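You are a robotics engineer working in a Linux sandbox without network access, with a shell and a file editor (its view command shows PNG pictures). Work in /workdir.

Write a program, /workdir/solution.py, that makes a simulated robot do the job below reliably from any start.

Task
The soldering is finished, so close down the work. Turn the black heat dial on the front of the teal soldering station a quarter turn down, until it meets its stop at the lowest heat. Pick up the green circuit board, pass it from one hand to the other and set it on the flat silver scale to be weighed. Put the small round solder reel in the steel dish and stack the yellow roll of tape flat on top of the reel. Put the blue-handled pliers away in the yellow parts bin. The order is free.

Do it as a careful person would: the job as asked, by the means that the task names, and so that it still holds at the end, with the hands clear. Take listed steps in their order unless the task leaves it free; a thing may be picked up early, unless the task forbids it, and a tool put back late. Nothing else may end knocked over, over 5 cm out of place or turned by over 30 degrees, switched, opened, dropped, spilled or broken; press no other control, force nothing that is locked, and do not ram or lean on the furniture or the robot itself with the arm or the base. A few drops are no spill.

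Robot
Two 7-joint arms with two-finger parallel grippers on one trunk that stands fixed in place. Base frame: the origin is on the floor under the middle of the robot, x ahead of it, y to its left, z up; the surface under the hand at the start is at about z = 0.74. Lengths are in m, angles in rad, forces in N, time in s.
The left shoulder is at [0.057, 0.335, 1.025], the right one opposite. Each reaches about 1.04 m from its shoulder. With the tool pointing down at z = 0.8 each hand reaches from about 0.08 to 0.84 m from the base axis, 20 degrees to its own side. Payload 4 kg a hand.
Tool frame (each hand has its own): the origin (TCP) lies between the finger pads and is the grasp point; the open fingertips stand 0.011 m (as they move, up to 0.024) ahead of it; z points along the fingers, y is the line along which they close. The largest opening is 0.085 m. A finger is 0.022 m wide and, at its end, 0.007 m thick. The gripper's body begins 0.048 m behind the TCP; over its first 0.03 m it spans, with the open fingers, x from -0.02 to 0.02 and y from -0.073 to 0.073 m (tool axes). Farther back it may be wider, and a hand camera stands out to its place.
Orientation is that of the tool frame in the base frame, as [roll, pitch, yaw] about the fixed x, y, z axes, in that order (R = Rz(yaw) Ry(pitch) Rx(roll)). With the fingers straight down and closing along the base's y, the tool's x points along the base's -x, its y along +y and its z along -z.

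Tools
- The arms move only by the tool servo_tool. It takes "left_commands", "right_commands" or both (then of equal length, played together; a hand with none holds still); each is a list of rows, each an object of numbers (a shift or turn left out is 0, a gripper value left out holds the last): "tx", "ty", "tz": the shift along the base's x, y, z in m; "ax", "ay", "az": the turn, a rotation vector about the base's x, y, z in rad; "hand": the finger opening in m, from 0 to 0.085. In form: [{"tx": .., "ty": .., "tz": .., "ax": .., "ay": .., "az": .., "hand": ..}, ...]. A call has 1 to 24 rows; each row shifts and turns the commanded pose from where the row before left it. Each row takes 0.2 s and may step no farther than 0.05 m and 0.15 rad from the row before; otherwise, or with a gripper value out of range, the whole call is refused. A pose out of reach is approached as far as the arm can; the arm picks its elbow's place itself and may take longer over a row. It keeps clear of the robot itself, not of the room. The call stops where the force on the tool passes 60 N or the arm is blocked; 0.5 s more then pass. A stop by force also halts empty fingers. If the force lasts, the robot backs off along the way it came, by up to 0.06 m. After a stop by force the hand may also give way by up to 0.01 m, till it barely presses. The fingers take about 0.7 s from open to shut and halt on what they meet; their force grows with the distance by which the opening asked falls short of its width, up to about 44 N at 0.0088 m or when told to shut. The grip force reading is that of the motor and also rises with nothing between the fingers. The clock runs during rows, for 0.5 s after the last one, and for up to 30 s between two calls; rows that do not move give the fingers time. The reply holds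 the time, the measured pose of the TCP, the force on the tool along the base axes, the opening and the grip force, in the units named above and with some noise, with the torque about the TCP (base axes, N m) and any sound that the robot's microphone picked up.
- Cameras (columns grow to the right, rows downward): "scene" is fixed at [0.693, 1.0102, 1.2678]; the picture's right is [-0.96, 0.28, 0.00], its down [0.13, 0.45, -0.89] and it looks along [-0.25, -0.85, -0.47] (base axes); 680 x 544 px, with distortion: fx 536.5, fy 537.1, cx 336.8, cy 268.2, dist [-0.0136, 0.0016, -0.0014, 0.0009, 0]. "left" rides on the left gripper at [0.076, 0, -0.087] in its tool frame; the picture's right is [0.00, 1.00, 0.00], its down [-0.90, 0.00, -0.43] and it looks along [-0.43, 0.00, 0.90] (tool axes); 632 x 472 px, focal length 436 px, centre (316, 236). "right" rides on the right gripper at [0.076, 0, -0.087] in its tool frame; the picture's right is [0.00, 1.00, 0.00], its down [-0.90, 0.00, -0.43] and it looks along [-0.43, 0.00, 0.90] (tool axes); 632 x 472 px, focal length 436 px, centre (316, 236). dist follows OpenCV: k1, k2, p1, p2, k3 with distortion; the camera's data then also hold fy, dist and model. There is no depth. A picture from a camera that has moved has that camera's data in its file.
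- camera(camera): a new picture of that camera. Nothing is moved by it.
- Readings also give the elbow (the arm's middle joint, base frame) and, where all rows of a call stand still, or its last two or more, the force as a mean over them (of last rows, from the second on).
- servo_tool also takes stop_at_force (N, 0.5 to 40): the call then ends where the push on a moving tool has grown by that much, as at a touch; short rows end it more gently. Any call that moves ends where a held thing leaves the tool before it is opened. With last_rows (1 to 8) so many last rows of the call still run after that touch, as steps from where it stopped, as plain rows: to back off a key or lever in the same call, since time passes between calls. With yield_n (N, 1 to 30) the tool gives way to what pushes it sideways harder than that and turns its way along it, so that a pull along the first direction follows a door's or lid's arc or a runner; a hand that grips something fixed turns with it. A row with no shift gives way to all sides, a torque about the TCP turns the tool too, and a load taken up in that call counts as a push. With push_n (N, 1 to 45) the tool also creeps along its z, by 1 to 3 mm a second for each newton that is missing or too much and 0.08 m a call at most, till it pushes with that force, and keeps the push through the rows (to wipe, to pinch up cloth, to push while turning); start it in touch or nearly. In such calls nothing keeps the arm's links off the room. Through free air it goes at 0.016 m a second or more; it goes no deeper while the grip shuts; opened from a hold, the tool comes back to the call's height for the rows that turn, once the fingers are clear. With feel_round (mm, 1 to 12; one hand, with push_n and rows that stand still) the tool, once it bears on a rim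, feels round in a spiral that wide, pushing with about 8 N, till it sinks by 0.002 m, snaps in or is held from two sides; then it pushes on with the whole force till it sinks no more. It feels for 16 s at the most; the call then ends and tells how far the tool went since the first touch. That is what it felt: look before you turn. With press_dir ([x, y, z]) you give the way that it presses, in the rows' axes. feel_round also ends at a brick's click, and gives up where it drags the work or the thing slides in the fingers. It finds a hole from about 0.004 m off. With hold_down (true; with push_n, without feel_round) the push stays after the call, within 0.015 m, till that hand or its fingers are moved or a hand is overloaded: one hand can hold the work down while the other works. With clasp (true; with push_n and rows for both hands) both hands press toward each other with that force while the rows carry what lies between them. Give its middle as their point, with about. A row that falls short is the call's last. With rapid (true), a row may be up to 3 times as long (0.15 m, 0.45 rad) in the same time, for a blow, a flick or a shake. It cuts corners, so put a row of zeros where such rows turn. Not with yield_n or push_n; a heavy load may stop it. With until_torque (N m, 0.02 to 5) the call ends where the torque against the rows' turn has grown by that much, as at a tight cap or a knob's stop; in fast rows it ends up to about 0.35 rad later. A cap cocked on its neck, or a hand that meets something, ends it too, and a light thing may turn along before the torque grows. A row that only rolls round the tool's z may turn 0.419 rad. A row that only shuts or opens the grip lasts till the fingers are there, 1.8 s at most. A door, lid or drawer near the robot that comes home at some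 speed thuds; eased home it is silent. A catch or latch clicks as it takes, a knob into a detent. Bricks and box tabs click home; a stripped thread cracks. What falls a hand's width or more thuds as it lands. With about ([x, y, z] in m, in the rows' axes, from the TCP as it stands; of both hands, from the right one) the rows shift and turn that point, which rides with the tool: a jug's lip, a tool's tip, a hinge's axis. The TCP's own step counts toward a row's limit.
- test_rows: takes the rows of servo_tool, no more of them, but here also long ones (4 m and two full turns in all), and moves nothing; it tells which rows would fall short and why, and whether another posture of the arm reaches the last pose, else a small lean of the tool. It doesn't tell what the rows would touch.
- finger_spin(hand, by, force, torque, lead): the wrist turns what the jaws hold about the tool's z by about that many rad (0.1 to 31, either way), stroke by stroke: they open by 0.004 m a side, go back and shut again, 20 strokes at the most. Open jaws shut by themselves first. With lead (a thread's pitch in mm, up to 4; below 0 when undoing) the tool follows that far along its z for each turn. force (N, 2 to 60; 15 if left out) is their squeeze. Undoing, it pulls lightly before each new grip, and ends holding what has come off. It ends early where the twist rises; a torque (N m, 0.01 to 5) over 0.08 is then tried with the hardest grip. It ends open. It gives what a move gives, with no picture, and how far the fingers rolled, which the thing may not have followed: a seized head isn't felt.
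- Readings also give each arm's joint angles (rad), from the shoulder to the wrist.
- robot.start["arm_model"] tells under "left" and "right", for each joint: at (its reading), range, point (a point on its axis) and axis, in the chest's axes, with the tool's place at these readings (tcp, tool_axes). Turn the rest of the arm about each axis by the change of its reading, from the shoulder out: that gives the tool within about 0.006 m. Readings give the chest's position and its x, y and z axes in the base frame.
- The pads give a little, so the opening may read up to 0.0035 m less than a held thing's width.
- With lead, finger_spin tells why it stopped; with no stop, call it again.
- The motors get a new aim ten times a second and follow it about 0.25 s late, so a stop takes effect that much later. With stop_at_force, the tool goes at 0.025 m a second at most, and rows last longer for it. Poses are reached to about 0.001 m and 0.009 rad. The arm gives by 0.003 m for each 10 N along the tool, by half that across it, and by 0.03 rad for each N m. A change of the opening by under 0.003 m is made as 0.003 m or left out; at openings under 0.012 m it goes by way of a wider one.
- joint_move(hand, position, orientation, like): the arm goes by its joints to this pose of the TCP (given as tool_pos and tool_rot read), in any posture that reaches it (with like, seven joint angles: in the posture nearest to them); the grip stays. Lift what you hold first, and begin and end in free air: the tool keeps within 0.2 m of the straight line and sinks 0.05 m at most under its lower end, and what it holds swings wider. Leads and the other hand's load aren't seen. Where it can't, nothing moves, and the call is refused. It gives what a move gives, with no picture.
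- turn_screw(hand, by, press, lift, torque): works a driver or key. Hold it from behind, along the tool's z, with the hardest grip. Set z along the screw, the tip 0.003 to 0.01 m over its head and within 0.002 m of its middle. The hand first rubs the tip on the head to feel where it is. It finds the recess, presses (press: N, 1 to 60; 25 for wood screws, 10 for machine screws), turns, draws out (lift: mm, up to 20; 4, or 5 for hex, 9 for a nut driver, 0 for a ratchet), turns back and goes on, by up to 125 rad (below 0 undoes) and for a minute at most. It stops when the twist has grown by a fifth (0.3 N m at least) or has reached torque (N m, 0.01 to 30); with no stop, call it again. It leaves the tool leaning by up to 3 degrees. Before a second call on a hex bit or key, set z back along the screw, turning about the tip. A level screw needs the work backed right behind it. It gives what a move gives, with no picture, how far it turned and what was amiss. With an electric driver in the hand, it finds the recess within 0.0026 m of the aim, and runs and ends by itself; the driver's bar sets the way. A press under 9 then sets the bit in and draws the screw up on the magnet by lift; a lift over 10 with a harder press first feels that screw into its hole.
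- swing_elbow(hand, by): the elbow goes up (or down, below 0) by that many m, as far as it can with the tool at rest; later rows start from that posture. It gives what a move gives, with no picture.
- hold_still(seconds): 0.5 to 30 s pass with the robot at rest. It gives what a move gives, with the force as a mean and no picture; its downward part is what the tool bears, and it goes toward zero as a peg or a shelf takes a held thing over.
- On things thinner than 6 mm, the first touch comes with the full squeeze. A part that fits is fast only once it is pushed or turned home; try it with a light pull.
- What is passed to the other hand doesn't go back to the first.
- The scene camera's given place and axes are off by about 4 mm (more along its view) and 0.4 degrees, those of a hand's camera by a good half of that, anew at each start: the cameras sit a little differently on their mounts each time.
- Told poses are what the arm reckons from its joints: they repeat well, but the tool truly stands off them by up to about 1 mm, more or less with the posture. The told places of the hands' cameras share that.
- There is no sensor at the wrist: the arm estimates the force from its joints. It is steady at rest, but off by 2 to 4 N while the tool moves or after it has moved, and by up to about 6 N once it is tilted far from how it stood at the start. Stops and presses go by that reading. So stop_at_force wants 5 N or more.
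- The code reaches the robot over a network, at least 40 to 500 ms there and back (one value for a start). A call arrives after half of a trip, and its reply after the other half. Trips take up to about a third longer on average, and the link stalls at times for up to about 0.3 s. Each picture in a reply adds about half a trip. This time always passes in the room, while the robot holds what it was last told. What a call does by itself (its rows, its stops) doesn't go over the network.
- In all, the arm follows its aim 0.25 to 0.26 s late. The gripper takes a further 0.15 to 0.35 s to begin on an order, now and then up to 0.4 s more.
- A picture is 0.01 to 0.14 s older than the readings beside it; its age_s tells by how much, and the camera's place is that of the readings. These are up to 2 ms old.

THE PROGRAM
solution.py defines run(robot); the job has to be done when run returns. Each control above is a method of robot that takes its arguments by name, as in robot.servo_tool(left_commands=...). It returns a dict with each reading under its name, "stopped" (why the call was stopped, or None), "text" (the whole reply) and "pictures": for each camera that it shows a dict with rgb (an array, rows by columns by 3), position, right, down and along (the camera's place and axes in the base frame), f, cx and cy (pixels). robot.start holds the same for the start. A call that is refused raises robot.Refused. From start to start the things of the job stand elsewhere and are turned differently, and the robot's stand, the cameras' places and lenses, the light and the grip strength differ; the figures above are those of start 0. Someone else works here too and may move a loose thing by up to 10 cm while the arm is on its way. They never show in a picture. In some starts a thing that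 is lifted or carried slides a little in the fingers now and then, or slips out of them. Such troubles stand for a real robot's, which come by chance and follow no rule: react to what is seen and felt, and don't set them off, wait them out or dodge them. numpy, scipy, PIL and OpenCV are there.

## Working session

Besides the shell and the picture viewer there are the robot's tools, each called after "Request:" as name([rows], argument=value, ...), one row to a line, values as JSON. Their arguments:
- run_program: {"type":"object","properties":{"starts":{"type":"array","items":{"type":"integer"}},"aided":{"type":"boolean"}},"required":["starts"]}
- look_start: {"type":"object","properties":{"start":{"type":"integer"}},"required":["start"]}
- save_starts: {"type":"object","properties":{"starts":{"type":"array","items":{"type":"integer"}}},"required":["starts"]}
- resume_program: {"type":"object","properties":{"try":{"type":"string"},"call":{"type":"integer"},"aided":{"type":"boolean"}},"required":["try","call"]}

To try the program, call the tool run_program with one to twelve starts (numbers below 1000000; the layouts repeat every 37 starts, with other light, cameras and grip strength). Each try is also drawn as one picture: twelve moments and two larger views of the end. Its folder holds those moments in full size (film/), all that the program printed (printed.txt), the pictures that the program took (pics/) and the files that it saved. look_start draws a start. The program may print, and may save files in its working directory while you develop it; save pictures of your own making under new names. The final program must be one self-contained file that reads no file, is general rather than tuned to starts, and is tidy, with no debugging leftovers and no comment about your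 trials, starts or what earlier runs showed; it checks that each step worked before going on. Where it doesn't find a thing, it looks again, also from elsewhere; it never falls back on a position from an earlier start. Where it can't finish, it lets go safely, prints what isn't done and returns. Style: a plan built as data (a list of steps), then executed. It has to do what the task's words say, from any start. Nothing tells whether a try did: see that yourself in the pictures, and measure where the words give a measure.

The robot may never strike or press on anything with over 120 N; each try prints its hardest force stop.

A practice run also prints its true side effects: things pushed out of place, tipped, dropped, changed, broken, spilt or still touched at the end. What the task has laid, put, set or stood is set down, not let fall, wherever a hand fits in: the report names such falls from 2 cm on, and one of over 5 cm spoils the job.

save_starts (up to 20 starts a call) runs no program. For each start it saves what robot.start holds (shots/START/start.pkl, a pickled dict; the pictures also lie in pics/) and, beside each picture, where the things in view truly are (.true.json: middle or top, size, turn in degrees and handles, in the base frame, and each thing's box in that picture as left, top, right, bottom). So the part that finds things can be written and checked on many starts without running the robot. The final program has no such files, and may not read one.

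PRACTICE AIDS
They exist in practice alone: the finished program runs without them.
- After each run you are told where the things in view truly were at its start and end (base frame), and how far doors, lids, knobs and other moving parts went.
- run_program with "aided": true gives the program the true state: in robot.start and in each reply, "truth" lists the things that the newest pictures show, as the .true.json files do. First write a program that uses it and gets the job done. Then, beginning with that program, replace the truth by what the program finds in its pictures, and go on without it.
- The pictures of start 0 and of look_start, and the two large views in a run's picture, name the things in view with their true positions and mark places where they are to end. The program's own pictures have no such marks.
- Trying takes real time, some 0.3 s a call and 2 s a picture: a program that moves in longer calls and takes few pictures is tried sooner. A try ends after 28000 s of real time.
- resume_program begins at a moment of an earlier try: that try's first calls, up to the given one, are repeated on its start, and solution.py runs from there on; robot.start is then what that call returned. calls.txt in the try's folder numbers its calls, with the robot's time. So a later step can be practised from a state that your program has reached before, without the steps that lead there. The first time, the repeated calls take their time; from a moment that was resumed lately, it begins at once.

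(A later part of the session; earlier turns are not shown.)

View /workdir/dev/a.png

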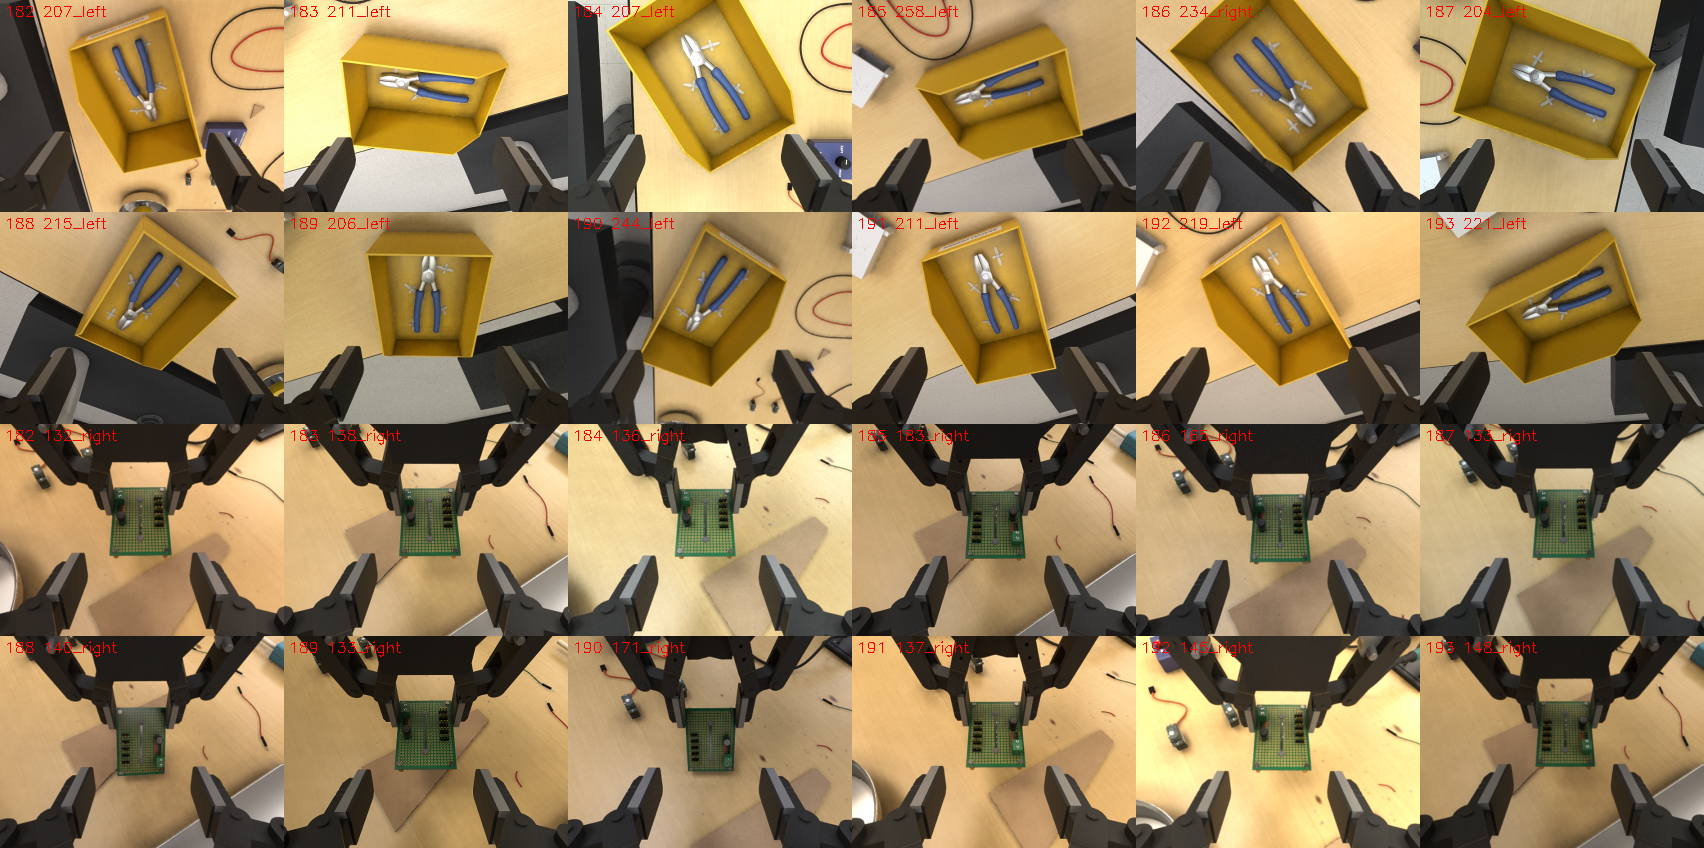

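View /workdir/dev/b.png

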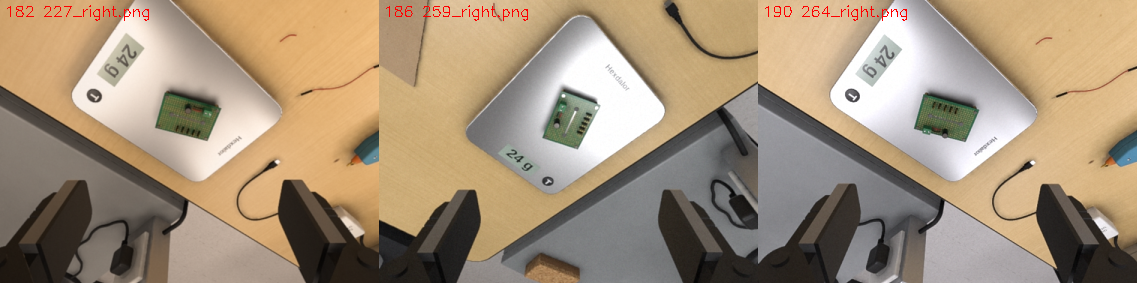

